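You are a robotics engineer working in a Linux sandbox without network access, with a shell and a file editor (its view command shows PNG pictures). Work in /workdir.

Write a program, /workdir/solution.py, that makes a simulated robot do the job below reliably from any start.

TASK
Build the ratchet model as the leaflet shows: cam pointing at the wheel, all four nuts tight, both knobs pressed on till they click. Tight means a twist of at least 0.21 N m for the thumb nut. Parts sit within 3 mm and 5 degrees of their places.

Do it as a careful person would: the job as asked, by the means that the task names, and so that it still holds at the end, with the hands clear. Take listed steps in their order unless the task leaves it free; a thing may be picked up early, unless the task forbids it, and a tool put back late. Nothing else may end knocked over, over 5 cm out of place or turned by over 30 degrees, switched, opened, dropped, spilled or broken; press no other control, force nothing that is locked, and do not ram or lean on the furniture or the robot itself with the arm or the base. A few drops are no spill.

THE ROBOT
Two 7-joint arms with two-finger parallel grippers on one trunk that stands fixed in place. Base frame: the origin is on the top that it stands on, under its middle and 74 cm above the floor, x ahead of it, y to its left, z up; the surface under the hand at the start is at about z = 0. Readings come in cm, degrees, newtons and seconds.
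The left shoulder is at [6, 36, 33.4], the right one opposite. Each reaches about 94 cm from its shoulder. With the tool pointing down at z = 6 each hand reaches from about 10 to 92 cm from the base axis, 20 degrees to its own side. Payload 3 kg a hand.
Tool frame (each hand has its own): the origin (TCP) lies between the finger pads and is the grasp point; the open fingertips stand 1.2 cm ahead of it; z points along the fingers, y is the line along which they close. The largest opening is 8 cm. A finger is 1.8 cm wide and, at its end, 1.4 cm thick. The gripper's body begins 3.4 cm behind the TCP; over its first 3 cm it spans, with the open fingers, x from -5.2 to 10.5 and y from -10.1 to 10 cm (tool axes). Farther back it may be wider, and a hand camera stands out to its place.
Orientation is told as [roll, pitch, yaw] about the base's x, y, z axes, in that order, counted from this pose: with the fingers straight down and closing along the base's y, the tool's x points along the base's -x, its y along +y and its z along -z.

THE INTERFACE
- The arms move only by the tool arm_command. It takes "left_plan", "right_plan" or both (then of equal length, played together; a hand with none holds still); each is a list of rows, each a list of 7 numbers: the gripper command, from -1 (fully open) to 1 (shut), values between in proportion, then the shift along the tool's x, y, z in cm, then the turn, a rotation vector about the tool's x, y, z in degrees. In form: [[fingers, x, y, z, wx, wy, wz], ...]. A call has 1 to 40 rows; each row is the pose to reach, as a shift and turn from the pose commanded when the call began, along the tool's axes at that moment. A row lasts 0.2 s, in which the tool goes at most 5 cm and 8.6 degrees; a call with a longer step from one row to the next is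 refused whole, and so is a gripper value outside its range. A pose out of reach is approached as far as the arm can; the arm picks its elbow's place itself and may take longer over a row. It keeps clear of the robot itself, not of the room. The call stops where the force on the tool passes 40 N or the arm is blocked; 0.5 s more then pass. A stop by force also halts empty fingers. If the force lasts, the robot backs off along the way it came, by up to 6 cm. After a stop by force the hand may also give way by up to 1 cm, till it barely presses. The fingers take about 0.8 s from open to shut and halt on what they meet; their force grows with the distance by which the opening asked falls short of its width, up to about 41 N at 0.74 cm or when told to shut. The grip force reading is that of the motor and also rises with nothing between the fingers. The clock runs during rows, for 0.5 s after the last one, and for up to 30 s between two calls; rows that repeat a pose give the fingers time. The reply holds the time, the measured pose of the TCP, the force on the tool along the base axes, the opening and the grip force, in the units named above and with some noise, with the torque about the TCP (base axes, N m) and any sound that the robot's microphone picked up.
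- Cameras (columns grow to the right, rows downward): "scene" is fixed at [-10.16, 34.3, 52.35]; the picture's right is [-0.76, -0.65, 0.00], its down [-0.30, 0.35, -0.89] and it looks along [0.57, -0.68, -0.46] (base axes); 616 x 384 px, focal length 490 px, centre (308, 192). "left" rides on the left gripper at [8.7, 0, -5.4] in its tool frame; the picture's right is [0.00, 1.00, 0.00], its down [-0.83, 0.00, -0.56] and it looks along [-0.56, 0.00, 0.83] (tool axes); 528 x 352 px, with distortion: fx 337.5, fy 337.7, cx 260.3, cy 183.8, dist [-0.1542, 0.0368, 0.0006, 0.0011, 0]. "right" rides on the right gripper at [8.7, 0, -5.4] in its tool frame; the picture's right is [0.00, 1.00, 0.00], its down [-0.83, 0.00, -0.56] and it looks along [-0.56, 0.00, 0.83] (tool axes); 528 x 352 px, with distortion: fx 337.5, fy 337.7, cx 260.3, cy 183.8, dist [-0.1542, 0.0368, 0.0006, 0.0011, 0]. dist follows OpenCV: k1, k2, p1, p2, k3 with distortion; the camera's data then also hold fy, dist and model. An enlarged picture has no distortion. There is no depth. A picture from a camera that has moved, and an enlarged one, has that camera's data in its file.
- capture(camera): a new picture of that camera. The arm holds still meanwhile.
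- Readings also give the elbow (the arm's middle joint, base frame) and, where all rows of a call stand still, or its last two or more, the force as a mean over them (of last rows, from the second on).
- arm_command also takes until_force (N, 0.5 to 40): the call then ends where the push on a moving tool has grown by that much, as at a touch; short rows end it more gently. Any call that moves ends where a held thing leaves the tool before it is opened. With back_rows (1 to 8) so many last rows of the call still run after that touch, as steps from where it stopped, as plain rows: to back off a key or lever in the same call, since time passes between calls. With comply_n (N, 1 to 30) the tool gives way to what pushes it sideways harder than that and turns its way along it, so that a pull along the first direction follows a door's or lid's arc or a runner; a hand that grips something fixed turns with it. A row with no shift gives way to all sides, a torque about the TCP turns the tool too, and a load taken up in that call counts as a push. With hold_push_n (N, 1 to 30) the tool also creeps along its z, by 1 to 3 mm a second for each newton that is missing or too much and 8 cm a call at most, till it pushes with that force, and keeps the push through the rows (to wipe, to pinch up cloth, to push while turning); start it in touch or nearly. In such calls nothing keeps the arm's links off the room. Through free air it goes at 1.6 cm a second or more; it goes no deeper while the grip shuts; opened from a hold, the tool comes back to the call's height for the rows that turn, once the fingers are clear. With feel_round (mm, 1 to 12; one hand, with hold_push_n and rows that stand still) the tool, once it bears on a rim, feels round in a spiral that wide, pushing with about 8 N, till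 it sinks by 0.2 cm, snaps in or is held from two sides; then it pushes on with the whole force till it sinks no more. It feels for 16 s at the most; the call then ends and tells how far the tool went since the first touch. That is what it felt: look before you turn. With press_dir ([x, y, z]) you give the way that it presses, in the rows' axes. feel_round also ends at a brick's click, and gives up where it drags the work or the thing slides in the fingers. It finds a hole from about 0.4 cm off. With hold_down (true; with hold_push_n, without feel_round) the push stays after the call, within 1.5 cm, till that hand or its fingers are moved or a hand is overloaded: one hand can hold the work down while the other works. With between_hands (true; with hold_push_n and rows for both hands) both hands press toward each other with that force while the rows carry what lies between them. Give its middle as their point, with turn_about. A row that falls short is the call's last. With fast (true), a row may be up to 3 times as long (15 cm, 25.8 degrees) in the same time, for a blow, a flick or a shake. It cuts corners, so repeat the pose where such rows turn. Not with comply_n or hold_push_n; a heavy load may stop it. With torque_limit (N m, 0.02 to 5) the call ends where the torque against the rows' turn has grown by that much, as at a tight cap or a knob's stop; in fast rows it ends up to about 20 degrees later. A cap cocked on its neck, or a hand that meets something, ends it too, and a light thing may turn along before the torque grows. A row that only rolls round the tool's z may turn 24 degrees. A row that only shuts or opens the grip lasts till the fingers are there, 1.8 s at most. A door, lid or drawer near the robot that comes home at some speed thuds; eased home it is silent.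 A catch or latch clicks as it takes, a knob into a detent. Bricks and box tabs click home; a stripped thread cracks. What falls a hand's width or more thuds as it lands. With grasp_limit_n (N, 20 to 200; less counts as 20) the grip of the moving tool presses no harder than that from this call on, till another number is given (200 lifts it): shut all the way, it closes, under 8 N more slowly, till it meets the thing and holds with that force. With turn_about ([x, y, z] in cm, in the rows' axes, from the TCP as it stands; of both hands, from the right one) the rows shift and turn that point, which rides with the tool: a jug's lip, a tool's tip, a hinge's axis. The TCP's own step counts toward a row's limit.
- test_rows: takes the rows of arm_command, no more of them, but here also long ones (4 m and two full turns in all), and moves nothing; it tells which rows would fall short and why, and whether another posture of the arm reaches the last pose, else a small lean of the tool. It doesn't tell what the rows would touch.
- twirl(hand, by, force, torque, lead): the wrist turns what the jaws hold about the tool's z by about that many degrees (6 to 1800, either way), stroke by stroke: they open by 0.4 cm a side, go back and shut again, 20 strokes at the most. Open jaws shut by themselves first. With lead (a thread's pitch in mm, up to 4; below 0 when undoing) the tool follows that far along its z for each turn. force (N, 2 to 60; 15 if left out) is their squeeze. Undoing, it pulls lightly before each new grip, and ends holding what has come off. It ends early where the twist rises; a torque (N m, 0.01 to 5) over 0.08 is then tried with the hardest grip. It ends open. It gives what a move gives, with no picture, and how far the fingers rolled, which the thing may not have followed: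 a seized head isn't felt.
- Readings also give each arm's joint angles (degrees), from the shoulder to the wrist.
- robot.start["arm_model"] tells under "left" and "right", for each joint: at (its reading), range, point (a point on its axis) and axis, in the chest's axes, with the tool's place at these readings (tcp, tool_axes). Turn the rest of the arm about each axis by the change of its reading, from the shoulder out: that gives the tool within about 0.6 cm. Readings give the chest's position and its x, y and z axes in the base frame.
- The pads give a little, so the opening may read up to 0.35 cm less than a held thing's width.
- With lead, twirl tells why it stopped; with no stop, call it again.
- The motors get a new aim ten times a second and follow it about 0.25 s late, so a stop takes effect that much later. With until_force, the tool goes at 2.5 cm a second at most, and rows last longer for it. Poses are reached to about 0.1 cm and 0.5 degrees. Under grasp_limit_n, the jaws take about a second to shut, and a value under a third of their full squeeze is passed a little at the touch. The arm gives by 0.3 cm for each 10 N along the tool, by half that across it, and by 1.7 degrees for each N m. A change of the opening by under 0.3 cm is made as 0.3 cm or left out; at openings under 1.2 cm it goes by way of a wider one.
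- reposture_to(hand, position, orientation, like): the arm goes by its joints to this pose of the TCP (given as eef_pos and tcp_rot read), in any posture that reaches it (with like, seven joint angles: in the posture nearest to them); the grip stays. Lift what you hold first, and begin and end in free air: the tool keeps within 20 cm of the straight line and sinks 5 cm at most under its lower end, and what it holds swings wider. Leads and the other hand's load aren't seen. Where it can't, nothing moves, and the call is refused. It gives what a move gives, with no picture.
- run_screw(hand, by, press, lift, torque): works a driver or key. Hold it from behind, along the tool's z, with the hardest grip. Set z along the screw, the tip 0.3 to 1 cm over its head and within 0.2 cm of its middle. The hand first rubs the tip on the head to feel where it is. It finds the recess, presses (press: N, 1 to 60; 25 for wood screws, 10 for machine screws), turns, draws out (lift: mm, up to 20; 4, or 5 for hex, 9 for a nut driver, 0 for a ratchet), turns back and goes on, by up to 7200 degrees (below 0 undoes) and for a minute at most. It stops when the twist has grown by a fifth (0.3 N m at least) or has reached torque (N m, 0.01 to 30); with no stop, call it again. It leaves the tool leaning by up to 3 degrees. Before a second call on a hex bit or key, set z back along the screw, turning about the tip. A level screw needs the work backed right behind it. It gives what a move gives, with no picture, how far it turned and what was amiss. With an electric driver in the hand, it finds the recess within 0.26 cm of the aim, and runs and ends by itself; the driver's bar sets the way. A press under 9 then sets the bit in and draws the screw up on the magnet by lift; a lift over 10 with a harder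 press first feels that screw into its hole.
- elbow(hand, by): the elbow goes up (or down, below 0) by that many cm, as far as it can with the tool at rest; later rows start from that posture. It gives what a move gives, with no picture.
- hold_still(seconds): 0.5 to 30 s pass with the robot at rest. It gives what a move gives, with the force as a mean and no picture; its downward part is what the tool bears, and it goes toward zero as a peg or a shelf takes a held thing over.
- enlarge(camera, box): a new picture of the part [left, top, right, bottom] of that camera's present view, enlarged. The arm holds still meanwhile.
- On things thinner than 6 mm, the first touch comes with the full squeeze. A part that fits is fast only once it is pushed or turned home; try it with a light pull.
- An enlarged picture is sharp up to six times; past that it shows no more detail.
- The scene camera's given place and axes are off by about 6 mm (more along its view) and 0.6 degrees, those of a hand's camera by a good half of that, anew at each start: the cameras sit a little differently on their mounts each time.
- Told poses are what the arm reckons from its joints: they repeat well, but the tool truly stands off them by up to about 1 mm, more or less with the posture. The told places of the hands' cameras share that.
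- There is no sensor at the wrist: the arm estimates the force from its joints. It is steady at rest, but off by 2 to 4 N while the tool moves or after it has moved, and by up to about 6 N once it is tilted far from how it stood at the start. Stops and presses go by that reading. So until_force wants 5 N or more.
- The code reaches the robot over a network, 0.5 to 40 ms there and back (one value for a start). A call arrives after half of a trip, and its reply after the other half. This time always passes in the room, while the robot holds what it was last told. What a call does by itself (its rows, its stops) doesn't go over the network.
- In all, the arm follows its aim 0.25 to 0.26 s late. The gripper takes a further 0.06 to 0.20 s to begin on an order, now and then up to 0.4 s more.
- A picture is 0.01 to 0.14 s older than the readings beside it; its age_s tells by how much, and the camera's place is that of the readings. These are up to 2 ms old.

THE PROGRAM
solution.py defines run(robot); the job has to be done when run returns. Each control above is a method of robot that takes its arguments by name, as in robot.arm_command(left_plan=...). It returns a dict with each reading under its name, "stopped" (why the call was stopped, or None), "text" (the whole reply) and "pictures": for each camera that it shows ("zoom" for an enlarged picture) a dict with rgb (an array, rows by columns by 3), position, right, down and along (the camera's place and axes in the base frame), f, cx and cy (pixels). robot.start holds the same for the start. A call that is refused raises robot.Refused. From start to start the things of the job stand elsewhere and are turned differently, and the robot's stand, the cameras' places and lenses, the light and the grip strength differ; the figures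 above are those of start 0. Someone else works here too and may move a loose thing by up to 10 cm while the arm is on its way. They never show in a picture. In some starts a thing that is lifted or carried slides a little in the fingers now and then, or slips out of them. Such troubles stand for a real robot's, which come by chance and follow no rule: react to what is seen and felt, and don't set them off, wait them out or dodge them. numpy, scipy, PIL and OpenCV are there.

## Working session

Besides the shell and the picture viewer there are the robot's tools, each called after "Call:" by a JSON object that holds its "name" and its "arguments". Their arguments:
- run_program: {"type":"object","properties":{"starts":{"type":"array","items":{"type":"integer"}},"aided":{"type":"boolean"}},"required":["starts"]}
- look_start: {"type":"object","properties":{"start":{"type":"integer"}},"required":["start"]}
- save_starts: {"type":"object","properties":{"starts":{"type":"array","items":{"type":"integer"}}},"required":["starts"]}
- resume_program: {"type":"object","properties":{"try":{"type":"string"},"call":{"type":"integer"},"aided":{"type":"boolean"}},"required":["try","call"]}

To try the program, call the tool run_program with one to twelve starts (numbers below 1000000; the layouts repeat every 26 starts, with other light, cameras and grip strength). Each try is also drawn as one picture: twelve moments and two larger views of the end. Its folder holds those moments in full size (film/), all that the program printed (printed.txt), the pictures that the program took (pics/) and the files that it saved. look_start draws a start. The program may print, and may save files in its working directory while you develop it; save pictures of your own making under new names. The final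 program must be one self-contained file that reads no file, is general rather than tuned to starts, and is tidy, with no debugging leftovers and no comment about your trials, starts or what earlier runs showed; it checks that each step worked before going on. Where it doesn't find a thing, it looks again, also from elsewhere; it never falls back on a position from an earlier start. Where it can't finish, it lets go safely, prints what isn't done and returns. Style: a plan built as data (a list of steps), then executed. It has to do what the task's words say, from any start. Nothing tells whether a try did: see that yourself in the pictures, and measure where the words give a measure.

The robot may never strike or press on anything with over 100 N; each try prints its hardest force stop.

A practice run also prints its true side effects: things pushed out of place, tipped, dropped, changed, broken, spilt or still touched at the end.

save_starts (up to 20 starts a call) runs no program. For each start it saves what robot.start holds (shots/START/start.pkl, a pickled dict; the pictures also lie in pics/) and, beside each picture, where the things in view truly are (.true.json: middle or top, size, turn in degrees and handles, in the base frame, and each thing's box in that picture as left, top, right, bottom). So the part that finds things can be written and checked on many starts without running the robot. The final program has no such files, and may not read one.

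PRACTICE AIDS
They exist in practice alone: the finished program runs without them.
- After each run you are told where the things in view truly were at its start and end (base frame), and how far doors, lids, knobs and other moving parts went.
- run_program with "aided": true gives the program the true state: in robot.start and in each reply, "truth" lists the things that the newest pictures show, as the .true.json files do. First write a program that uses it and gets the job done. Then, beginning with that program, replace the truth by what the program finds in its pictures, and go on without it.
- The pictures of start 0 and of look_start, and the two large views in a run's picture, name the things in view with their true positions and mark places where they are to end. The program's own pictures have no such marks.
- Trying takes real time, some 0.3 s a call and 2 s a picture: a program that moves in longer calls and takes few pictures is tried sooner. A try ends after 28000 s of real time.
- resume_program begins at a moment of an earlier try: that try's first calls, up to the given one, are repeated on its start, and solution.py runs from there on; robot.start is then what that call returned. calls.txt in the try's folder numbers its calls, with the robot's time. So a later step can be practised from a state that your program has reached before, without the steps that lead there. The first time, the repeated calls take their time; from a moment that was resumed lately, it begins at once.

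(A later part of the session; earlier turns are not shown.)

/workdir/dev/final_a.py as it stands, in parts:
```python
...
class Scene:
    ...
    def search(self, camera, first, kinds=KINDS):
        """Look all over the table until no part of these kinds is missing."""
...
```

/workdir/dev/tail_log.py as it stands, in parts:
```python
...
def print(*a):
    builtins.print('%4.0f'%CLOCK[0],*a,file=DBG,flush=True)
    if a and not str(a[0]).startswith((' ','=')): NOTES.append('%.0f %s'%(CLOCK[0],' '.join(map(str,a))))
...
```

Call:
{"name": "run_program", "arguments": {"starts": [100,101,102,103,104,105,106,107,108,109,110,7], "aided": true}}

```text
start 100: the program ran to its end; ended at 1341 s after 1024 calls; force stops 0; side effects: none; picture: runs/088_start100/film.png
truly, at the start (base frame, cm): ratchet model base middle [34.9, -12.0, 3.7], turned -93.0 degrees; wide bronze bush middle [12.2, -5.7, 0.5], turned -155.0 degrees; toothed ratchet wheel middle [13.2, 18.7, 2.5], turned -144.0 degrees; green model pawl middle [44.8, -44.7, 1.1], turned -78.0 degrees; red model pawl middle [23.8, -27.7, 1.1], turned 21.0 degrees; yellow selector cam middle [26.2, 16.4, 2.9], turned 168.0 degrees; black spring block middle [15.4, -16.0, 1.1], turned -122.0 degrees; black spring block middle [22.0, -13.5, 1.1], turned -25.0 degrees; cover spacer middle [49.7, -46.8, 1.9], turned 180.0 degrees; cover spacer middle [57.1, -41.3, 1.9], turned 3.0 degrees; cover spacer middle [38.3, -28.2, 1.9], turned -49.0 degrees; cover spacer middle [44.2, -37.4, 1.9], turned 9.0 degrees; clear model cover middle [43.8, 14.2, 1.2], turned -90.0 degrees; thumb nut middle [31.8, -32.4, 0.8], turned -101.0 degrees; thumb nut middle [44.9, -32.8, 0.8], turned -89.0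 degrees; thumb nut middle [37.2, -41.0, 0.8], turned -57.0 degrees
truly, at the end (base frame, cm): ratchet model base middle [34.9, -11.9, 3.7], turned -94.0 degrees; toothed ratchet wheel middle [35.1, -8.1, 5.1], turned -89.0 degrees; green model pawl middle [37.7, -14.7, 2.7], turned -95.0 degrees; red model pawl middle [31.7, -14.3, 2.7], turned -94.0 degrees; yellow selector cam middle [34.7, -14.3, 4.5], turned -93.0 degrees; black spring block middle [30.0, -13.4, 2.7], turned 86.0 degrees; black spring block middle [39.5, -14.1, 2.7], turned -94.0 degrees; cover spacer middle [41.5, -3.4, 3.5], turned 141.0 degrees; cover spacer middle [29.6, -2.5, 3.5], turned -140.0 degrees; cover spacer middle [40.2, -21.3, 3.5], turned 52.0 degrees; cover spacer middle [28.2, -20.4, 3.5], turned -28.0 degrees; clear model cover middle [34.7, -11.9, 6.5], turned -94.0 degrees; thumb nut middle [28.2, -20.4, 6.6], turned -12.0 degrees; thumb nut middle [40.2, -21.3, 6.6], turned 28.0 degrees; thumb nut middle [29.5, -2.5, 6.6], turned 139.0 degrees; thumb nut middle [41.5, -3.4, 6.6], turned -89.0 degrees
1336 DONE | 1340 CHECK ok [0.2 1. ] | 1340 real 1373s

start 101: the program ran to its end; ended at 1541 s after 1193 calls; force stops 0; side effects: none; picture: runs/088_start101/film.png
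truly, at the start (base frame, cm): ratchet model base middle [32.5, -12.0, 3.7], turned -90.0 degrees; wide bronze bush middle [19.5, -14.5, 0.5], turned 49.0 degrees; toothed ratchet wheel middle [14.4, 9.9, 2.5], turned 3.0 degrees; green model pawl middle [35.3, -28.8, 1.1], turned -149.0 degrees; red model pawl middle [21.7, -39.2, 1.1], turned 26.0 degrees; yellow selector cam middle [22.8, 16.3, 2.9], turned -88.0 degrees; black spring block middle [21.2, -21.9, 1.1], turned -142.0 degrees; black spring block middle [10.7, -15.1, 1.1], turned 26.0 degrees; cover spacer middle [48.7, -35.0, 1.9], turned 120.0 degrees; cover spacer middle [46.2, -17.6, 1.9], turned -14.0 degrees; cover spacer middle [34.0, -38.2, 1.9], turned -27.0 degrees; cover spacer middle [27.3, -49.5, 1.9], turned 136.0 degrees; clear model cover middle [42.1, 13.9, 1.2], turned -100.0 degrees; thumb nut middle [45.6, -27.0, 0.8], turned -112.0 degrees; thumb nut middle [38.5, -37.7, 0.8], turned -85.0 degrees; thumb nut middle [21.7, -28.3, 0.8], turned -23.0 degrees
truly, at the end (base frame, cm): ratchet model base middle [32.4, -11.9, 3.7], turned -91.0 degrees; toothed ratchet wheel middle [32.5, -8.1, 5.1], turned -130.0 degrees; green model pawl middle [35.3, -14.5, 2.7], turned -91.0 degrees; red model pawl middle [29.4, -14.4, 2.7], turned -91.0 degrees; yellow selector cam middle [32.3, -14.3, 4.5], turned -90.0 degrees; black spring block middle [27.6, -13.6, 2.7], turned 89.0 degrees; black spring block middle [37.1, -13.7, 2.7], turned -90.0 degrees; cover spacer middle [26.5, -2.8, 3.5], turned -91.0 degrees; cover spacer middle [38.2, -21.0, 3.5], turned 146.0 degrees; cover spacer middle [26.1, -20.8, 3.5], turned -3.0 degrees; cover spacer middle [38.5, -3.0, 3.5], turned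 88.0 degrees; clear model cover middle [32.2, -11.9, 6.5], turned -91.0 degrees; thumb nut middle [38.2, -21.0, 6.6], turned -25.0 degrees; thumb nut middle [38.6, -3.0, 6.6], turned -140.0 degrees; thumb nut middle [26.2, -20.7, 6.6], turned -135.0 degrees; thumb nut middle [26.6, -2.7, 6.6], turned 51.0 degrees
233 put the red pawl on its pin: reposture_to was refused: it found no way there; nothing moved | 294 put the cam between the pawls, pointing at the wheel: the cam stands otherwise than was thought | 647 put the cover on the spacers: the cover slipped out of the fingers | 1251 put the thumb nut on stud 4: the thumb nut slipped out of the fingers | 1535 DONE | 1540 CHECK ok [0.2 1. ] | 1540 real 1610s

start 102: the program ran to its end; ended at 1731 s after 1331 calls; force stops 19, the hardest at 40 N; side effects: none; picture: runs/088_start102/film.png
truly, at the start (base frame, cm): ratchet model base middle [25.2, -12.9, 3.7], turned 1.0 degrees; wide bronze bush middle [47.0, -27.2, 0.5], turned 96.0 degrees; toothed ratchet wheel middle [14.7, 3.4, 2.5], turned -101.0 degrees; green model pawl middle [28.6, -26.0, 1.1], turned 161.0 degrees; red model pawl middle [64.9, -52.3, 1.1], turned 103.0 degrees; yellow selector cam middle [22.9, 13.0, 2.9], turned 19.0 degrees; black spring block middle [19.3, -44.3, 1.1], turned -75.0 degrees; black spring block middle [36.7, -27.6, 1.1], turned 63.0 degrees; cover spacer middle [38.6, -59.5, 1.9], turned -102.0 degrees; cover spacer middle [44.8, -42.9, 1.9], turned 151.0 degrees; cover spacer middle [31.7, -49.4, 1.9], turned -153.0 degrees; cover spacer middle [44.2, -46.9, 1.9], turned -146.0 degrees; clear model cover middle [43.3, 8.8, 1.2], turned -174.0 degrees; thumb nut middle [41.3, -33.4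, 0.8], turned -90.0 degrees; thumb nut middle [30.3, -44.5, 0.8], turned -134.0 degrees; thumb nut middle [36.8, -46.0, 0.8], turned -104.0 degrees
truly, at the end (base frame, cm): ratchet model base middle [26.1, -10.4, 3.7], turned -18.0 degrees; wide bronze bush middle [22.5, -9.2, 2.1], turned 78.0 degrees; toothed ratchet wheel middle [22.5, -9.2, 5.1], turned -34.0 degrees; green model pawl middle [29.5, -8.4, 2.7], turned -17.0 degrees; red model pawl middle [27.6, -14.0, 2.7], turned -19.0 degrees; yellow selector cam middle [28.5, -11.1, 4.5], turned -18.0 degrees; black spring block middle [26.3, -15.5, 2.7], turned 162.0 degrees; black spring block middle [29.3, -6.4, 2.7], turned -18.0 degrees; cover spacer middle [19.4, -1.8, 3.5], turned -101.0 degrees; cover spacer middle [36.5, -7.6, 3.5], turned -62.0 degrees; cover spacer middle [15.7, -13.3, 3.5], turned 96.0 degrees; cover spacer middle [32.7, -18.9, 3.5], turned -164.0 degrees; clear model cover middle [26.1, -10.3, 6.5], turned -18.0 degrees; thumb nut middle [36.6, -7.5, 6.6], turned 75.0 degrees; thumb nut middle [32.8, -18.9, 6.6], turned -55.0 degrees; thumb nut middle [15.7, -13.2, 6.6], turned -110.0 degrees
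1144 tighten nut 2: the hand is stopped again and again | 1244 put the thumb nut on stud 3: the thumb nut is not between the fingers | 1727 DONE | 1731 CHECK ok [0.1 1. ] | 1731 real 1908s

start 103: the program ran to its end; ended at 1585 s after 1206 calls; force stops 0; side effects: none; picture: runs/088_start103/film.png
truly, at the start (base frame, cm): ratchet model base middle [32.6, -40.4, 3.7], turned -90.0 degrees; wide bronze bush middle [15.4, -14.5, 0.5], turned -166.0 degrees; toothed ratchet wheel middle [23.1, -18.1, 2.5], turned 84.0 degrees; green model pawl middle [11.4, -73.3, 1.1], turned 18.0 degrees; red model pawl middle [10.2, -61.8, 1.1], turned -145.0 degrees; yellow selector cam middle [22.3, -7.8, 2.9], turned -78.0 degrees; black spring block middle [23.6, -63.5, 1.1], turned -165.0 degrees; black spring block middle [20.4, -55.9, 1.1], turned -46.0 degrees; cover spacer middle [46.8, -39.6, 1.9], turned 38.0 degrees; cover spacer middle [42.4, -79.5, 1.9], turned 20.0 degrees; cover spacer middle [17.2, -41.2, 1.9], turned 51.0 degrees; cover spacer middle [35.1, -56.4, 1.9], turned -84.0 degrees; clear model cover middle [39.0, -13.6, 1.2], turned -102.0 degrees; thumb nut middle [28.1, -56.1, 0.8], turned 81.0 degrees; thumb nut middle [32.1, -65.3, 0.8], turned 152.0 degrees; thumb nut middle [47.6, -69.7, 0.8], turned -51.0 degrees
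truly, at the end (base frame, cm): ratchet model base middle [37.6, -36.5, 3.7], turned -73.0 degrees; toothed ratchet wheel middle [36.6, -32.9, 5.1], turned 44.0 degrees; green model pawl middle [41.3, -38.1, 2.7], turned -74.0 degrees; red model pawl middle [35.6, -39.8, 2.7], turned -74.0 degrees; yellow selector cam middle [38.4, -38.9, 4.5], turned -72.0 degrees; black spring block middle [33.6, -39.6, 2.7], turned 107.0 degrees; black spring block middle [42.8, -36.8, 2.7], turned -73.0 degrees; cover spacer middle [29.3, -29.7, 3.5], turned -65.0 degrees; cover spacer middle [40.8, -26.2, 3.5], turned -40.0 degrees; cover spacer middle [34.5, -46.9, 3.5], turned -3.0 degrees; cover spacer middle [46.0, -43.4, 3.5], turned -12.0 degrees; clear model cover middle [37.7, -36.5, 6.5], turned -73.0 degrees; thumb nut middle [34.5, -46.9, 6.6], turned 22.0 degrees; thumb nut middle [29.3, -29.7, 6.6], turned 0.0 degrees; thumb nut middle [40.8, -26.2, 6.6], turned 70.0 degrees; thumb nut middle [46.0, -43.4, 6.6], turned -101.0 degrees
247 put the cam between the pawls, pointing at the wheel: the cam stands otherwise than was thought | 1582 DONE | 1585 CHECK ok [0.13 1.  ] | 1585 real 2377s

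start 104: the program ran to its end; ended at 1614 s after 1240 calls; force stops 7, the hardest at 40 N; side effects: none; picture: runs/088_start104/film.png
truly, at the start (base frame, cm): ratchet model base middle [33.4, -42.2, 3.7], turned -89.0 degrees; wide bronze bush middle [19.8, -37.3, 0.5], turned -49.0 degrees; toothed ratchet wheel middle [27.8, -16.1, 2.5], turned 102.0 degrees; green model pawl middle [27.2, -77.3, 1.1], turned 55.0 degrees; red model pawl middle [33.8, -71.2, 1.1], turned -111.0 degrees; yellow selector cam middle [12.8, -13.1, 2.9], turned -138.0 degrees; black spring block middle [55.3, -72.3, 1.1], turned 177.0 degrees; black spring block middle [47.4, -42.3, 1.1], turned 41.0 degrees; cover spacer middle [22.4, -54.4, 1.9], turned 57.0 degrees; cover spacer middle [63.8, -71.9, 1.9], turned -97.0 degrees; cover spacer middle [11.2, -66.9, 1.9], turned 141.0 degrees; cover spacer middle [22.0, -73.1, 1.9], turned 87.0 degrees; clear model cover middle [42.5, -17.0, 1.2], turned -90.0 degrees; thumb nut middle [29.7, -57.6, 0.8], turned 49.0 degrees; thumb nut middle [42.6, -64.1, 0.8], turned -23.0 degrees; thumb nut middle [33.8, -63.1, 0.8], turned -111.0 degrees
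truly, at the end (base frame, cm): ratchet model base middle [34.9, -41.4, 3.7], turned -95.0 degrees; toothed ratchet wheel middle [35.2, -37.6, 5.1], turned -67.0 degrees; green model pawl middle [37.7, -44.3, 2.7], turned -95.0 degrees; red model pawl middle [31.7, -43.8, 2.7], turned -95.0 degrees; yellow selector cam middle [34.7, -43.9, 4.5], turned -93.0 degrees; black spring block middle [39.5, -43.6, 2.7], turned -93.0 degrees; black spring block middle [30.0, -42.8, 2.7], turned 85.0 degrees; cover spacer middle [40.1, -50.9, 3.5], turned -64.0 degrees; cover spacer middle [41.6, -33.0, 3.5], turned 59.0 degrees; cover spacer middle [29.6, -32.0, 3.5], turned 122.0 degrees; cover spacer middle [28.2, -49.8, 3.5], turned 8.0 degrees; clear model cover middle [34.9, -41.5, 6.5], turned -95.0 degrees; thumb nut middle [40.1, -50.9, 6.6], turned 69.0 degrees; thumb nut middle [29.7, -31.9, 6.6], turned 119.0 degrees; thumb nut middle [28.1, -49.9, 6.6], turned 99.0 degrees; thumb nut middle [41.6, -32.9, 6.6], turned 169.0 degrees
214 put the red pawl on its pin: the red pawl is not between the fingers | 1610 DONE | 1614 CHECK ok [0.1 2. ] | 1614 real 1940s

start 105: the program ran to its end; ended at 1687 s after 1332 calls; force stops 6, the hardest at 40 N; side effects: none; picture: runs/088_start105/film.png
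truly, at the start (base frame, cm): ratchet model base middle [26.9, -39.1, 3.7], turned -13.0 degrees; wide bronze bush middle [17.1, -7.4, 0.5], turned 21.0 degrees; toothed ratchet wheel middle [20.2, -21.3, 2.5], turned -66.0 degrees; green model pawl middle [40.4, -70.6, 1.1], turned -73.0 degrees; red model pawl middle [26.5, -59.3, 1.1], turned 6.0 degrees; yellow selector cam middle [24.7, -5.3, 2.9], turned -147.0 degrees; black spring block middle [29.8, -71.7, 1.1], turned 155.0 degrees; cover spacer middle [44.9, -60.1, 1.9], turned -53.0 degrees; cover spacer middle [38.7, -80.4, 1.9], turned -79.0 degrees; cover spacer middle [40.7, -59.5, 1.9], turned -35.0 degrees; cover spacer middle [45.9, -77.0, 1.9], turned 61.0 degrees; clear model cover middle [39.6, -12.6, 1.2], turned -71.0 degrees; thumb nut middle [41.6, -53.2, 0.8], turned -100.0 degrees; thumb nut middle [34.9, -55.8, 0.8], turned 79.0 degrees; thumb nut middle [34.8, -63.5, 0.8], turned -102.0 degrees; thumb nut middle [24.6, -70.9, 0.8], turned -88.0 degrees
truly, at the end (base frame, cm): ratchet model base middle [37.1, -43.1, 3.7], turned -13.0 degrees; toothed ratchet wheel middle [33.4, -42.3, 5.1], turned -45.0 degrees; green model pawl middle [40.3, -40.7, 2.7], turned -14.0 degrees; red model pawl middle [39.0, -46.6, 2.7], turned -13.0 degrees; yellow selector cam middle [39.5, -43.7, 4.5], turned -14.0 degrees; black spring block middle [39.9, -38.8, 2.7], turned -12.0 degrees; black spring block middle [37.8, -48.2, 2.7], turned 167.0 degrees; cover spacer middle [47.2, -39.3, 3.5], turned 116.0 degrees; cover spacer middle [27.0, -47.0, 3.5], turned 121.0 degrees; cover spacer middle [44.6, -51.0, 3.5], turned -10.0 degrees; cover spacer middle [29.7, -35.2, 3.5], turned 90.0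 degrees; clear model cover middle [37.2, -43.1, 6.5], turned -13.0 degrees; thumb nut middle [29.7, -35.3, 6.6], turned 14.0 degrees; thumb nut middle [47.2, -39.3, 6.6], turned 108.0 degrees; thumb nut middle [44.6, -51.0, 6.6], turned 115.0 degrees; thumb nut middle [27.0, -47.0, 6.6], turned 152.0 degrees
585 put the spacer on stud 1: the spacer is not where it was | 1017 put the thumb nut on stud 2: the thumb nut slipped out of the fingers | 1683 DONE | 1687 CHECK ok [0.15 1.  ] | 1687 real 1752s

start 106: the program ran to its end; ended at 1708 s after 1232 calls; force stops 1, the hardest at 40 N; side effects: none; picture: runs/088_start106/film.png
truly, at the start (base frame, cm): ratchet model base middle [22.5, -36.0, 3.7], turned 83.0 degrees; wide bronze bush middle [27.8, -18.7, 0.5], turned 30.0 degrees; toothed ratchet wheel middle [16.4, -11.6, 2.5], turned 52.0 degrees; green model pawl middle [56.8, -65.0, 1.1], turned 47.0 degrees; red model pawl middle [36.5, -45.9, 1.1], turned -133.0 degrees; yellow selector cam middle [25.9, -6.3, 2.9], turned 65.0 degrees; black spring block middle [44.9, -43.7, 1.1], turned 134.0 degrees; black spring block middle [20.6, -58.0, 1.1], turned 62.0 degrees; cover spacer middle [45.2, -70.4, 1.9], turned 12.0 degrees; cover spacer middle [16.2, -50.3, 1.9], turned -62.0 degrees; cover spacer middle [29.4, -58.3, 1.9], turned -65.0 degrees; cover spacer middle [65.3, -63.2, 1.9], turned 17.0 degrees; clear model cover middle [42.3, -5.2, 1.2], turned -96.0 degrees; thumb nut middle [38.3, -33.2, 0.8], turned 87.0 degrees; thumb nut middle [38.9, -53.5, 0.8], turned -110.0 degrees; thumb nut middle [34.6, -61.7, 0.8], turned -4.0 degrees
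truly, at the end (base frame, cm): ratchet model base middle [33.7, -29.0, 3.7], turned 102.0 degrees; toothed ratchet wheel middle [34.4, -32.8, 5.1], turned 22.0 degrees; green model pawl middle [30.1, -27.1, 2.7], turned 100.0 degrees; red model pawl middle [36.0, -25.9, 2.7], turned 101.0 degrees; yellow selector cam middle [33.2, -26.7, 4.5], turned 103.0 degrees; black spring block middle [28.6, -28.3, 2.7], turned 102.0 degrees; black spring block middle [38.0, -26.3, 2.7], turned -78.0 degrees; cover spacer middle [41.3, -36.7, 3.5], turned -86.0 degrees; cover spacer middle [26.0, -21.5, 3.5], turned 20.0 degrees; cover spacer middle [37.8, -19.0, 3.5], turned -76.0 degrees; cover spacer middle [29.6, -39.1, 3.5], turned -23.0 degrees; clear model cover middle [33.7, -29.1, 6.5], turned 101.0 degrees; thumb nut middle [41.3, -36.7, 6.6], turned 37.0 degrees; thumb nut middle [26.0, -21.4, 6.6], turned -174.0 degrees; thumb nut middle [37.7, -19.0, 6.6], turned 85.0 degrees; thumb nut middle [29.6, -39.1, 6.6], turned 69.0 degrees
1705 DONE | 1708 CHECK ok [0.14 2.  ] | 1708 real 1825s

start 107: the program ran to its end; ended at 1754 s after 1327 calls; force stops 1, the hardest at 40 N; side effects: none; picture: runs/088_start107/film.png
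truly, at the start (base frame, cm): ratchet model base middle [20.2, -15.2, 3.7], turned 79.0 degrees; toothed ratchet wheel middle [24.5, 4.6, 2.5], turned -82.0 degrees; green model pawl middle [18.3, -44.6, 1.1], turned 122.0 degrees; red model pawl middle [32.4, -59.4, 1.1], turned 23.0 degrees; black spring block middle [50.5, -47.8, 1.1], turned 176.0 degrees; cover spacer middle [24.5, -33.4, 1.9], turned 79.0 degrees; cover spacer middle [37.4, -24.4, 1.9], turned 142.0 degrees; cover spacer middle [35.7, -35.2, 1.9], turned -161.0 degrees; cover spacer middle [43.1, -25.5, 1.9], turned 43.0 degrees; clear model cover middle [40.0, -1.6, 1.2], turned -93.0 degrees; thumb nut middle [43.5, -30.5, 0.8], turned -13.0 degrees; thumb nut middle [43.7, -39.3, 0.8], turned -18.0 degrees; thumb nut middle [26.8, -52.1, 0.8], turned -127.0 degrees; thumb nut middle [39.8, -53.1, 0.8], turned -118.0 degrees; big purple knob middle [36.0, -18.7, 1.6], turned 9.0 degrees; small yellow knob middle [48.5, -20.2, 1.1], turned -153.0 degrees
truly, at the end (base frame, cm): ratchet model base middle [21.1, -8.8, 3.7], turned 58.0 degrees; toothed ratchet wheel middle [19.1, -12.0, 5.1], turned 132.0 degrees; green model pawl middle [20.0, -5.0, 2.7], turned 58.0 degrees; red model pawl middle [25.0, -8.2, 2.7], turned 57.0 degrees; yellow selector cam middle [22.5, -6.7, 4.5], turned 57.0 degrees; black spring block middle [26.1, -9.9, 2.7], turned -123.0 degrees; black spring block middle [18.0, -4.7, 2.7], turned 59.0 degrees; cover spacer middle [21.4, -19.6, 3.5], turned -32.0 degrees; cover spacer middle [20.9, 2.0, 3.5], turned 87.0 degrees; cover spacer middle [11.3, -13.2, 3.5], turned 179.0 degrees; cover spacer middle [31.0, -4.4, 3.5], turned 101.0 degrees; clear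 model cover middle [21.2, -8.9, 6.5], turned 58.0 degrees; thumb nut middle [20.9, 2.0, 6.6], turned 77.0 degrees; thumb nut middle [31.0, -4.4, 6.6], turned -1.0 degrees; thumb nut middle [21.4, -19.6, 6.6], turned -83.0 degrees; thumb nut middle [11.2, -13.2, 6.6], turned 115.0 degrees
141 put the wheel on the bush: the wheel is not where it was | 742 put the spacer on stud 3: reposture_to was refused: it found no way there; nothing moved | 754 put the spacer on stud 3: reposture_to was refused: it found no way there; nothing moved | 766 put the spacer on stud 3: reposture_to was refused: it found no way there; nothing moved | 1748 DONE | 1753 CHECK ok [0.14 1.  ] | 1753 real 1994s

start 108: the program ran to its end; ended at 1366 s after 1071 calls; force stops 0; side effects: none; picture: runs/088_start108/film.png
truly, at the start (base frame, cm): ratchet model base middle [32.5, -52.0, 3.7], turned -90.0 degrees; wide bronze bush middle [20.2, -50.5, 0.5], turned -37.0 degrees; toothed ratchet wheel middle [26.4, -29.3, 2.5], turned -162.0 degrees; green model pawl middle [14.0, -56.1, 1.1], turned -18.0 degrees; red model pawl middle [17.2, -67.0, 1.1], turned -139.0 degrees; yellow selector cam middle [24.9, -17.5, 2.9], turned 125.0 degrees; black spring block middle [30.6, -78.5, 1.1], turned 15.0 degrees; black spring block middle [16.1, -74.2, 1.1], turned -32.0 degrees; cover spacer middle [36.7, -65.3, 1.9], turned -30.0 degrees; cover spacer middle [17.3, -80.8, 1.9], turned -102.0 degrees; cover spacer middle [46.3, -65.7, 1.9], turned -147.0 degrees; cover spacer middle [25.3, -69.6, 1.9], turned -145.0 degrees; clear model cover middle [42.0, -23.5, 1.2], turned -89.0 degrees; thumb nut middle [39.6, -70.8, 0.8], turned -134.0 degrees; thumb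 nut middle [52.4, -76.5, 0.8], turned -79.0 degrees; thumb nut middle [46.6, -70.8, 0.8], turned 132.0 degrees
truly, at the end (base frame, cm): ratchet model base middle [34.3, -54.0, 3.7], turned -90.0 degrees; toothed ratchet wheel middle [34.3, -50.2, 5.1], turned -17.0 degrees; green model pawl middle [37.3, -56.6, 2.7], turned -89.0 degrees; red model pawl middle [31.3, -56.6, 2.7], turned -89.0 degrees; yellow selector cam middle [34.3, -56.5, 4.5], turned -88.0 degrees; black spring block middle [39.1, -55.8, 2.7], turned -90.0 degrees; black spring block middle [29.5, -55.8, 2.7], turned 90.0 degrees; cover spacer middle [40.4, -45.0, 3.5], turned 81.0 degrees; cover spacer middle [28.3, -45.0, 3.5], turned -37.0 degrees; cover spacer middle [28.3, -63.0, 3.5], turned 176.0 degrees; clear model cover middle [34.3, -54.0, 6.5], turned -90.0 degrees; thumb nut middle [40.3, -45.0, 6.6], turned 62.0 degrees; thumb nut middle [28.3, -45.0, 6.6], turned 50.0 degrees; thumb nut middle [28.3, -63.0, 6.6], turned -82.0 degrees; big purple knob middle [34.3, -50.2, 7.7], turned -153.0 degrees; small yellow knob middle [34.3, -57.0, 7.2], turned -8.0 degrees
1360 DONE | 1365 CHECK ok [0.08 2.  ] | 1365 real 1422s

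start 109: the program ran to its end; ended at 443 s after 383 calls; force stops 1, the hardest at 40 N; side effects: none; picture: runs/088_start109/film.png
truly, at the start (base frame, cm): ratchet model base middle [19.7, -15.9, 3.7], turned -173.0 degrees; wide bronze bush middle [8.7, 0.5, 0.5], turned 148.0 degrees; toothed ratchet wheel middle [19.4, 1.4, 2.5], turned 130.0 degrees; green model pawl middle [42.5, -15.9, 1.1], turned 175.0 degrees; red model pawl middle [28.1, -43.1, 1.1], turned 41.0 degrees; yellow selector cam middle [29.6, 4.9, 2.9], turned -69.0 degrees; black spring block middle [47.2, -30.1, 1.1], turned -46.0 degrees; black spring block middle [51.5, -45.1, 1.1], turned 101.0 degrees; cover spacer middle [19.5, -27.4, 1.9], turned -64.0 degrees; cover spacer middle [39.6, -46.7, 1.9], turned 59.0 degrees; cover spacer middle [37.2, -9.5, 1.9], turned -109.0 degrees; cover spacer middle [34.4, -35.6, 1.9], turned -15.0 degrees; clear model cover middle [42.7, 14.7, 1.2], turned -89.0 degrees; thumb nut middle [31.3, -30.8, 0.8], turned 89.0 degrees; thumb nut middle [41.2, -33.1, 0.8], turned 139.0 degrees; thumb nut middle [22.9, -32.8, 0.8], turned -138.0 degrees
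truly, at the end (base frame, cm): ratchet model base middle [23.4, -14.5, 3.7], turned -162.0 degrees; wide bronze bush middle [14.4, -34.3, 1.3], turned 30.0 degrees; toothed ratchet wheel middle [19.4, 1.4, 2.5], turned 130.0 degrees; green model pawl middle [42.5, -15.9, 1.1], turned 175.0 degrees; red model pawl middle [28.1, -43.1, 1.1], turned 41.0 degrees; yellow selector cam middle [29.6, 4.9, 2.9], turned -69.0 degrees; cover spacer middle [37.2, -9.5, 1.9], turned -109.0 degrees; clear model cover middle [42.7, 14.7, 1.2], turned -89.0 degrees; thumb nut middle [42.8, -8.7, 0.8], turned -123.0 degrees; big purple knob middle [38.3, -1.5, 1.6], turned -80.0 degrees; small yellow knob middle [40.7, -23.9, 1.1], turned -113.0 degrees; model leaflet middle [62.4, -12.0, 13.3], turned -90.0 degrees
h is not in its place | 262 put the bush on the main post: the bush cannot be brought to its place | 279 put the bush on the main post: the bush cannot be brought to its place | 297 put the bush on the main post: the bush cannot be brought to its place | 316 put the bush on the main post: the bush cannot be brought to its place | 333 put the bush on the main post: the bush cannot be brought to its place | 352 put the bush on the main post: the bush cannot be brought to its place | 370 put the bush on the main post: the bush cannot be brought to its place | 389 put the bush on the main post: the bush cannot be brought to its place | 407 put the bush on the main post: the bush cannot be brought to its place | 425 put the bush on the main post: the bush cannot be brought to its place | 442 put the bush on the main post: the bush cannot be brought to its place | 442 GAVE UP 2 | 442 real 581s

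start 110: the program ran to its end; ended at 1751 s after 1353 calls; force stops 1, the hardest at 40 N; side effects: none; picture: runs/088_start110/film.png
truly, at the start (base frame, cm): ratchet model base middle [30.6, -32.1, 3.7], turned -89.0 degrees; wide bronze bush middle [13.6, -18.0, 0.5], turned 12.0 degrees; toothed ratchet wheel middle [26.0, -2.5, 2.5], turned -85.0 degrees; yellow selector cam middle [15.4, 3.0, 2.9], turned 174.0 degrees; black spring block middle [12.5, -25.6, 1.1], turned -33.0 degrees; black spring block middle [44.8, -54.1, 1.1], turned -91.0 degrees; cover spacer middle [49.3, -40.1, 1.9], turned -38.0 degrees; cover spacer middle [37.0, -52.3, 1.9], turned 155.0 degrees; cover spacer middle [46.5, -48.6, 1.9], turned -125.0 degrees; clear model cover middle [41.5, -5.8, 1.2], turned -93.0 degrees; thumb nut middle [28.6, -46.3, 0.8], turned -105.0 degrees; thumb nut middle [35.8, -47.6, 0.8], turned -137.0 degrees; thumb nut middle [38.9, -60.6, 0.8], turned 134.0 degrees; thumb nut middle [45.6, -66.4, 0.8], turned -56.0 degrees; big purple knob middle [47.8, -29.1, 1.6], turned 131.0 degrees; small yellow knob middle [43.7, -40.3, 1.1], turned 113.0 degrees
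truly, at the end (base frame, cm): ratchet model base middle [35.6, -30.7, 3.7], turned -92.0 degrees; toothed ratchet wheel middle [35.8, -26.9, 5.1], turned 167.0 degrees; green model pawl middle [38.5, -33.4, 2.7], turned -92.0 degrees; red model pawl middle [32.6, -33.1, 2.7], turned -92.0 degrees; yellow selector cam middle [35.6, -33.1, 4.5], turned -91.0 degrees; black spring block middle [30.8, -32.3, 2.7], turned 88.0 degrees; black spring block middle [40.3, -32.6, 2.7], turned -92.0 degrees; cover spacer middle [30.0, -21.5, 3.5], turned -58.0 degrees; cover spacer middle [41.4, -39.9, 3.5], turned -55.0 degrees; cover spacer middle [41.9, -21.9, 3.5], turned 72.0 degrees; cover spacer middle [29.3, -39.4, 3.5], turned 16.0 degrees; clear model cover middle [35.7, -30.6, 6.5], turned -92.0 degrees; thumb nut middle [29.3, -39.4, 6.6], turned 156.0 degrees; thumb nut middle [41.3, -39.9, 6.6], turned -118.0 degrees; thumb nut middle [30.0, -21.5, 6.6], turned -64.0 degrees; thumb nut middle [42.0, -21.9, 6.6], turned -144.0 degrees
455 put the spring block beside the red pawl: the spring block is not between the fingers | 492 put the spring block beside the red pawl: reposture_to was refused: it found no way there; nothing moved | 615 put the spacer on stud 2: reposture_to was refused: it found no way there; nothing moved | 630 put the spacer on stud 2: reposture_to was refused: it found no way there; nothing moved | 740 put the spacer on stud 4: the spacer slipped out of the fingers | 823 put the cover on the spacers: the cover slipped out of the fingers | 905 make room for the nuts: the yellow knob slipped out of the fingers | 1746 DONE | 1750 CHECK ok [0.14 1.  ] | 1750 real 1822s

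start 7: the program ran to its end; ended at 1515 s after 1149 calls; force stops 5, the hardest at 40 N; side effects: none; picture: runs/088_start7/film.png
truly, at the start (base frame, cm): ratchet model base middle [30.5, -10.0, 3.7], turned -91.0 degrees; wide bronze bush middle [20.0, -26.0, 0.5], turned 1.0 degrees; toothed ratchet wheel middle [18.9, 9.6, 2.5], turned -116.0 degrees; green model pawl middle [32.1, -34.5, 1.1], turned -17.0 degrees; red model pawl middle [49.4, -37.2, 1.1], turned -95.0 degrees; yellow selector cam middle [27.6, 26.4, 2.9], turned -44.0 degrees; black spring block middle [17.6, -3.6, 1.1], turned -136.0 degrees; black spring block middle [11.6, -15.3, 1.1], turned 71.0 degrees; cover spacer middle [39.8, -40.1, 1.9], turned -46.0 degrees; cover spacer middle [42.2, -20.1, 1.9], turned -131.0 degrees; cover spacer middle [43.3, -9.1, 1.9], turned -157.0 degrees; cover spacer middle [26.8, -25.6, 1.9], turned -16.0 degrees; clear model cover middle [43.0, 14.5, 1.2], turned -94.0 degrees; thumb nut middle [43.9, -30.0, 0.8], turned -27.0 degrees; thumb nut middle [24.8, -34.6, 0.8], turned -146.0 degrees; thumb nut middle [36.3, -27.6, 0.8], turned 66.0 degrees
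truly, at the end (base frame, cm): ratchet model base middle [28.7, -9.2, 3.7], turned -101.0 degrees; toothed ratchet wheel middle [29.5, -5.4, 5.1], turned 110.0 degrees; green model pawl middle [31.1, -12.3, 2.7], turned -101.0 degrees; red model pawl middle [25.3, -11.1, 2.7], turned -101.0 degrees; yellow selector cam middle [28.2, -11.6, 4.5], turned -99.0 degrees; black spring block middle [33.0, -11.8, 2.7], turned -101.0 degrees; black spring block middle [23.7, -10.0, 2.7], turned 79.0 degrees; cover spacer middle [32.7, -19.2, 3.5], turned -33.0 degrees; cover spacer middle [24.6, 0.8, 3.5], turned 14.0 degrees; cover spacer middle [21.1, -16.8, 3.5], turned 127.0 degrees; clear model cover middle [28.7, -9.2, 6.5], turned -101.0 degrees; thumb nut middle [24.6, 0.8, 6.6], turned -101.0 degrees; thumb nut middle [21.0, -16.8, 6.6], turned 13.0 degrees; thumb nut middle [32.8, -19.2, 6.6], turned 35.0 degrees; big purple knob middle [29.5, -5.4, 7.7], turned 4.0 degrees; small yellow knob middle [28.1, -12.1, 7.2], turned 7.0 degrees
785 tighten nut 1: the base has no nut between the fingers | 872 put the thumb nut on stud 2: reposture_to was refused: it found no way there; nothing moved | 883 put the thumb nut on stud 2: reposture_to was refused: it found no way there; nothing moved | 1509 DONE | 1514 CHECK ok [0.16 2.  ] | 1514 real 1541s
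```

```bash
cd /workdir; cp dev/final_a.py solution.py; cat > dev/strokes.py <<'E'
import glob,re,sys
for f in sorted(glob.glob(f'/workdir/runs/{sys.argv[1]}_*/dbg.txt')):
    out=[];cur=None
    for l in open(f):
        if '== step' in l:
            cur=[] if 'tighten' in l else None
            if cur is not None: out.append(cur)
        m=re.search(r'stroke (\S+)/(\S+) lim (\S+) togo (\S+) z (\S+) over (\S+) F (\S+)(.*)',l)
        if m and cur is not None: cur.append(m.groups())
    def d(c):
        p=''.join('T' if 'torque' in s[7] else 'f' if s[7].strip() else '.' for s in c if s[2]=='0.21'); w=''.join('f' if s[7].strip() else '.' for s in c if s[2]=='0.00')
        ov=[s[5] for s in c if s[5]!='False']
        return '%s(%s|%s w%s)'%(ov[-1] if ov else '?',p,w,c[0][1]) if c else '-'
    print(f.split('/')[3][4:],'F',out[0][-1][6] if out and out[0] else '',*map(d,out))
E
python3 dev/strokes.py 088
```

```text
start100 F 30.3 12(TTT|... w308) 12(TTT|... w290) 12(TTT|... w305) ?(TTT|... w302)
start101 F 26.2 16(TTT|... w296) 14(TT.T|... w284) ?(TTT|... w305) 18(TTT|... w302)
start102 F 27.9 28(T.TT|... w308) 37(T.TTTT...T|.fffff.fffff.ff.ffff... w302) 29(T.T..fT|.ff... w296) ?(TTT|... w308)
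start103 F 27.3 ?(TTT|... w112) 24(T..TT|... w299) 13(TTT|... w308) 14(TTT|... w305)
start104 F 44.7 38(TTT|fff... w296) 31(TTT|... w296) 25(TTT|..ff.f... w296) ?(TTT|.f... w296)
start105 F 31.6 35(TTT|... w114) 33(TTT|... w299) ?(TTT|.ffff.f... w290) 26(TTT|... w293)
start106 F 27.3 41(TTT|... w296) 25(TTT|... w305) 33(.TTT|... w302) ?(TTT|... w293)
start107 F 29.4 14(TTT|... w308) 12(TTT|... w308) 14(T.....TT|... w287) 16(TTT|f... w290)
start108 F 32.8 28(TTT|... w299) ?(TTT|... w296) 21(TTT|... w284) 23(TTT|... w305)
start109 F 
start110 F 24.0 25(TTT|... w296) 34(TTT|... w299) 26(TTT|... w296) ?(TTT|.f... w308)
start7 F 28.7 33(.TTTTTT|.ff.fff... w305) 24(TTT|... w293) 28(TTT|... w305) ?(TTT|... w305)
```

```bash
cd /workdir; awk '/== step .* tighten nut 1/{p=1} /== step .* put/{p=0} p' runs/088_start100/dbg.txt | grep -v STOP | cut -c1-120; awk '$2>728 && $2<775 {printf "%s %s %s;",$1,$2,substr($4,1,4)}' runs/088_start100/calls.txt; echo; grep -v -E "^ *[0-9]+    [0-9]+ " runs/088_start109/dbg.txt | head -40 | cut -c1-170;  grep -E "^ *[0-9]+    [0-9]+ " runs/088_start109/dbg.txt | grep bush | head -14 | cut -c1-190
```

```text
 580 == step 17 tighten nut 1
 593    150 base base [ 34.99 -11.98  -0.02 -93.32] d [ 0.02  0.02 -0.02 -0.02] 1.00/0.36 T [34.9, -12.0, 3.7] -93.0 t0
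 603    stroke 308/308 lim 0.80 togo 2131 z 7.3 over -52 F 30.1 
 613    stroke 308/308 lim 0.80 togo 1823 z 7.2 over -103 F 30.5 
 624    stroke 308/308 lim 0.80 togo 1515 z 7.1 over -154 F 30.5 
 634    stroke 308/308 lim 0.80 togo 1207 z 7.0 over 154 F 30.4 
 644    stroke 308/308 lim 0.80 togo 899 z 6.9 over 102 F 30.0 
 655    stroke 308/308 lim 0.80 togo 591 z 6.8 over 50 F 30.1 
 665    stroke 283/283 lim 0.80 togo 283 z 6.7 over -26 F 29.8 
 673    stroke 74/90 lim 0.21 togo 0 z 6.6 over 9 F 29.5 stopped in row 4 (right hand): the torque grew by the amount as
 679    stroke 41/90 lim 0.21 togo 0 z 6.6 over 3 F 30.1 stopped in row 3 (right hand): the torque grew by the amount as
 684    stroke 36/90 lim 0.21 togo 0 z 6.6 over 9 F 29.7 stopped in row 3 (right hand): the torque grew by the amount as
 690    stroke 90/90 lim 0.00 togo 0 z 6.6 over 9 F 29.7 
 696    stroke 90/90 lim 0.00 togo 0 z 6.6 over 11 F 29.8 
 702    stroke 90/90 lim 0.00 togo 0 z 6.6 over 12 F 30.3 
 706    151 base base [ 34.98 -11.99  -0.03 -94.14] d [-0.01 -0.01 -0.02 -0.83] 1.00/0.35 T [34.9, -12.0, 3.7] -94.0 t0
 706    152 placed thumb nut [ 40.29 -21.38   5.83 129.98] d [-0.02  0.02 -0.02 -0.62] 0.98/1.00 T [40.2, -21.4, 6.6] 28
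586 728.8 repo;587 730.5 repo;588 732.2 repo;589 733.9 repo;590 735.5 repo;591 737.9 repo;592 739.0 hold;593 739.0 enla;594 739.0 enla;595 740.0 arm_;596 741.1 arm_;597 741.1 enla;598 741.2 enla;599 742.4 arm_;600 744.0 arm_;601 745.4 arm_;602 746.5 arm_;603 748.0 arm_;604 748.0 enla;605 748.0 enla;606 749.3 hold;607 758.4 repo;608 759.9 arm_;609 760.9 hold;610 760.9 enla;611 761.9 arm_;612 763.8 arm_;613 764.7 arm_;614 765.8 arm_;615 768.9 arm_;616 770.4 arm_;617 773.4 arm_;
  86 == step 1 make room for the works
 105    drawn [ -1.    0.6 -18.9] 1.18 [1.7 1.  0.9]
 109    drawn [  0.9   0.5 -18.6] 1.18 [3.5 2.  0.8]
 121    base turned 7.0 more than thought
 124 == step 2 put the bush on the main post
 124   take bush right lean -30 lift [ 2.97  5.22 10.5 ] cost 67/35 
 140    width 2.48 30.8
 151    down 2.71 [0.5 0.5 1.9]
 152    STOP stopped in row 4 (right hand): the force on the tool passed its limit at 40 N (the readings are from after the
 152    STOP stopped in row 4 (right hand): the force on the tool passed its limit at 40 N (the readings are from after the
 163 put the bush on the main post: the bush is not in its place
 177   take thumb nut right lean -12 lift [0. 0. 5.] cost 85/12 
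 198    width 2.73 29.5
 202    REF [  -9.   19.   39. -142.  134.  200.   53.] -> [  36.    8.    7. -142.    3.  138. -124.] [36.9 -5.9 12.6] guard 13.8>19.6 w 2.73
 202    REF [  -9.   19.   39. -142.  134.  200.   53.] -> [  15.   13.   22. -142.   70.  169.  -37.] [47.7 -8.4 12.1] guard 13.8>18.0 w 2.73
 222   take spacer right lean 36 lift [ 5.77 -1.66 10.5 ] cost 77/8 
 244    width 1.74 30.1
 262 put the bush on the main post: the bush cannot be brought to its place
 279 put the bush on the main post: the bush cannot be brought to its place
 297 put the bush on the main post: the bush cannot be brought to its place
 316 put the bush on the main post: the bush cannot be brought to its place
 333 put the bush on the main post: the bush cannot be brought to its place
 352 put the bush on the main post: the bush cannot be brought to its place
 370 put the bush on the main post: the bush cannot be brought to its place
 389 put the bush on the main post: the bush cannot be brought to its place
 407 put the bush on the main post: the bush cannot be brought to its place
 425 put the bush on the main post: the bush cannot be brought to its place
 442 put the bush on the main post: the bush cannot be brought to its place
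 442 GAVE UP 2
 442  rss 346 cpu 114
 442 real 581s
  27    22 identify bush [9.15 0.29 0.   0.36] d [-0.28  0.2   0.    0.36] 0.66/1.00 T [8.7, 0.5, 0.5] 148.0 t0
  45    38 identify bush [22.69 32.04 -0.    3.7 ] d [-2.1   0.25 -0.    3.7 ] 0.36/1.00 T [8.7, 0.5, 0.5] 148.0 t0
 131    44 hover bush [ 8.7   0.51  0.   -1.59] d [-0.01 -0.1   0.   -1.95] 0.98/1.00 T [8.7, 0.5, 0.5] 148.0 t0
 137    45 grasp bush [ 9.02  0.97  0.05 17.85] d [ 0.31  0.46  0.04 17.49] 0.75/0.90 T [8.7, 0.5, 0.5] 148.0 t0
 145    46 hold bush [ 26.97 -13.14  10.53  32.5 ] d [ 0.    0.24  0.08 -0.16] 0.74/0.71 T [27.0, -13.9, 10.9] -180.0 t0
 148    48 hold bush [ 26.99 -12.78   5.17  33.1 ] d [-0.01  0.57  0.07  0.2 ] 0.71/0.87 T [27.0, -14.1, 5.5] -180.0 t0
 157    51 placed bush [ 26.98 -13.31   1.58  32.82] d [0. 0. 0. 0.] 0.00/0.63 T [14.4, -34.3, 1.3] 30.0 t90
 163    53 placed bush [ 27.02 -13.32   1.62  32.8 ] d [0. 0. 0. 0.] 0.00/0.68 T [14.4, -34.3, 1.3] 30.0 t90
 177    54 inspect bush [ 14.62 -34.7    1.3  -60.17] d [ -0.01  -0.86  -0.7  -60.17] 0.85/1.00 T [14.4, -34.3, 1.3] 30.0 t90
 279    59 inspect bush [ 14.62 -34.71   1.3  -60.11] d [  0.1   -0.55  -0.7  -60.11] 0.80/1.00 T [14.4, -34.3, 1.3] 30.0 t90
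 297    60 inspect bush [ 14.63 -34.73   1.24 -60.13] d [  0.05  -0.51  -0.76 -60.13] 0.79/1.00 T [14.4, -34.3, 1.3] 30.0 t90
 316    61 inspect bush [ 14.66 -34.7    1.35 -60.11] d [  0.    -0.51  -0.65 -60.11] 0.78/1.00 T [14.4, -34.3, 1.3] 30.0 t90
 333    62 inspect bush [ 14.62 -34.71   1.31 -59.88] d [  0.1   -0.54  -0.69 -59.88] 0.81/1.00 T [14.4, -34.3, 1.3] 30.0 t90
 352    63 inspect bush [ 14.61 -34.72   1.23 -59.83] d [  0.06  -0.54  -0.77 -59.83] 0.80/1.00 T [14.4, -34.3, 1.3] 30.0 t90
```

```bash
cd /workdir; ls; ls dev dev/src; wc -l dev/src/*.py; grep -n "def tighten" -A95 dev/src/*.py | cut -d- -f3- | head -150
```

```text
dev
pics
runs
shots
solution.py
src
src_073
src_074
start0
v
dev:
_a.py
_c.py
_e.py
b95.py
build.py
cal007.npy
ck.py
diag.py
drops.py
e1.py
ed.py
final_a.py
fit0.py
guard.py
guard2.py
guard3.py
guard4.py
guard5.py
guard6.py
guardD.pkl
guardx.npy
haul.py
hunt.py
kin.py
knob.py
lg.py
lib.py
lib_old.py
lo.py
lv.py
m075_last.png
m95.png
maps.py
mk_probe.py
mont.py
near.py
near2.py
near3.py
off.py
old_job.py
orc.py
overturn.py
probe2.py
probe3.py
probe_head.py
probe_lib.py
probe_twist.py
ref.py
sh.py
shape.py
strokes.py
study.py
sub.py
t.py
t2.py
t3.py
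t_cal.py
t_fk.py
t_kin.py
tail_a.py
tail_d.py
tail_exp.py
tail_log.py
tail_p.py
tail_q.py
tail_r.py
tail_short.py
tail_survey.py
tail_x.py
tail_y.py
tail_z.py
terms.py
why.pyls: cannot access 'dev/src': No such file or directory
wc: 'dev/src/*.py': No such file or directory
grep: dev/src/*.py: No such file or directory
```

```bash
cd /workdir; ls -d */ | head -30; ls tries 2>/dev/null | tail -15; cat dev/probe_head.py; cat dev/strokes.py
```

```text
dev/
pics/
runs/
shots/
src/
src_073/
src_074/
start0/
v/
import numpy as np
np.set_printoptions(suppress=True,precision=2)
class H:
    def __init__(s,robot,seat):
        s.robot=robot; s.r=robot.start; s.seat=seat; s.op=1-2*3.6/8; s.q0=s.q; s.p0=s.p; s.stops=0
    q=property(lambda s:s.r['right_joint angles'][6])
    p=property(lambda s:np.array(s.r['right_eef_pos']))
    F=property(lambda s:np.array(s.r['right_ft_force']))
    def cmd(s,f,deg,n=None,dz=0,**k):
        n=n or int(abs(deg)/23)+1
        rows=[[f,0,0,dz*(i+1)/n,0,0,deg*(i+1)/n] for i in range(n)]
        if deg==0: rows+=rows[-1:]
        s.r=r=s.robot.arm_command(right_plan=rows,**k)
        if 'heard' in r['text']: print('HEARD',r['text'].split('heard')[1][:30])
        s.stop=r['stopped'] and r['stopped'][11:18].strip('(r')+r['stopped'].split('):')[1][5:11]
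        return r
    def truth(s):
        T=s.r['truth']; return [t for t in T if 'nut' in t['name'] and t['centre'][2]>5][0],[t for t in T if 'base' in t['name']][0]
    def over(s):
        n,b=s.truth(); return int((s.seat-n['yaw']+b['yaw']+180)%360-180)
    def off(s): return np.array(s.truth()[0]['centre'])-s.p
    def back(s,to=0): s.cmd(s.op,0); s.cmd(s.op,s.q0+to-s.q)
import glob,re,sys
for f in sorted(glob.glob(f'/workdir/runs/{sys.argv[1]}_*/dbg.txt')):
    out=[];cur=None
    for l in open(f):
        if '== step' in l:
            cur=[] if 'tighten' in l else None
            if cur is not None: out.append(cur)
        m=re.search(r'stroke (\S+)/(\S+) lim (\S+) togo (\S+) z (\S+) over (\S+) F (\S+)(.*)',l)
        if m and cur is not None: cur.append(m.groups())
    def d(c):
        p=''.join('T' if 'torque' in s[7] else 'f' if s[7].strip() else '.' for s in c if s[2]=='0.21'); w=''.join('f' if s[7].strip() else '.' for s in c if s[2]=='0.00')
        ov=[s[5] for s in c if s[5]!='False']
        return '%s(%s|%s w%s)'%(ov[-1] if ov else '?',p,w,c[0][1]) if c else '-'
    print(f.split('/')[3][4:],'F',out[0][-1][6] if out and out[0] else '',*map(d,out))
```

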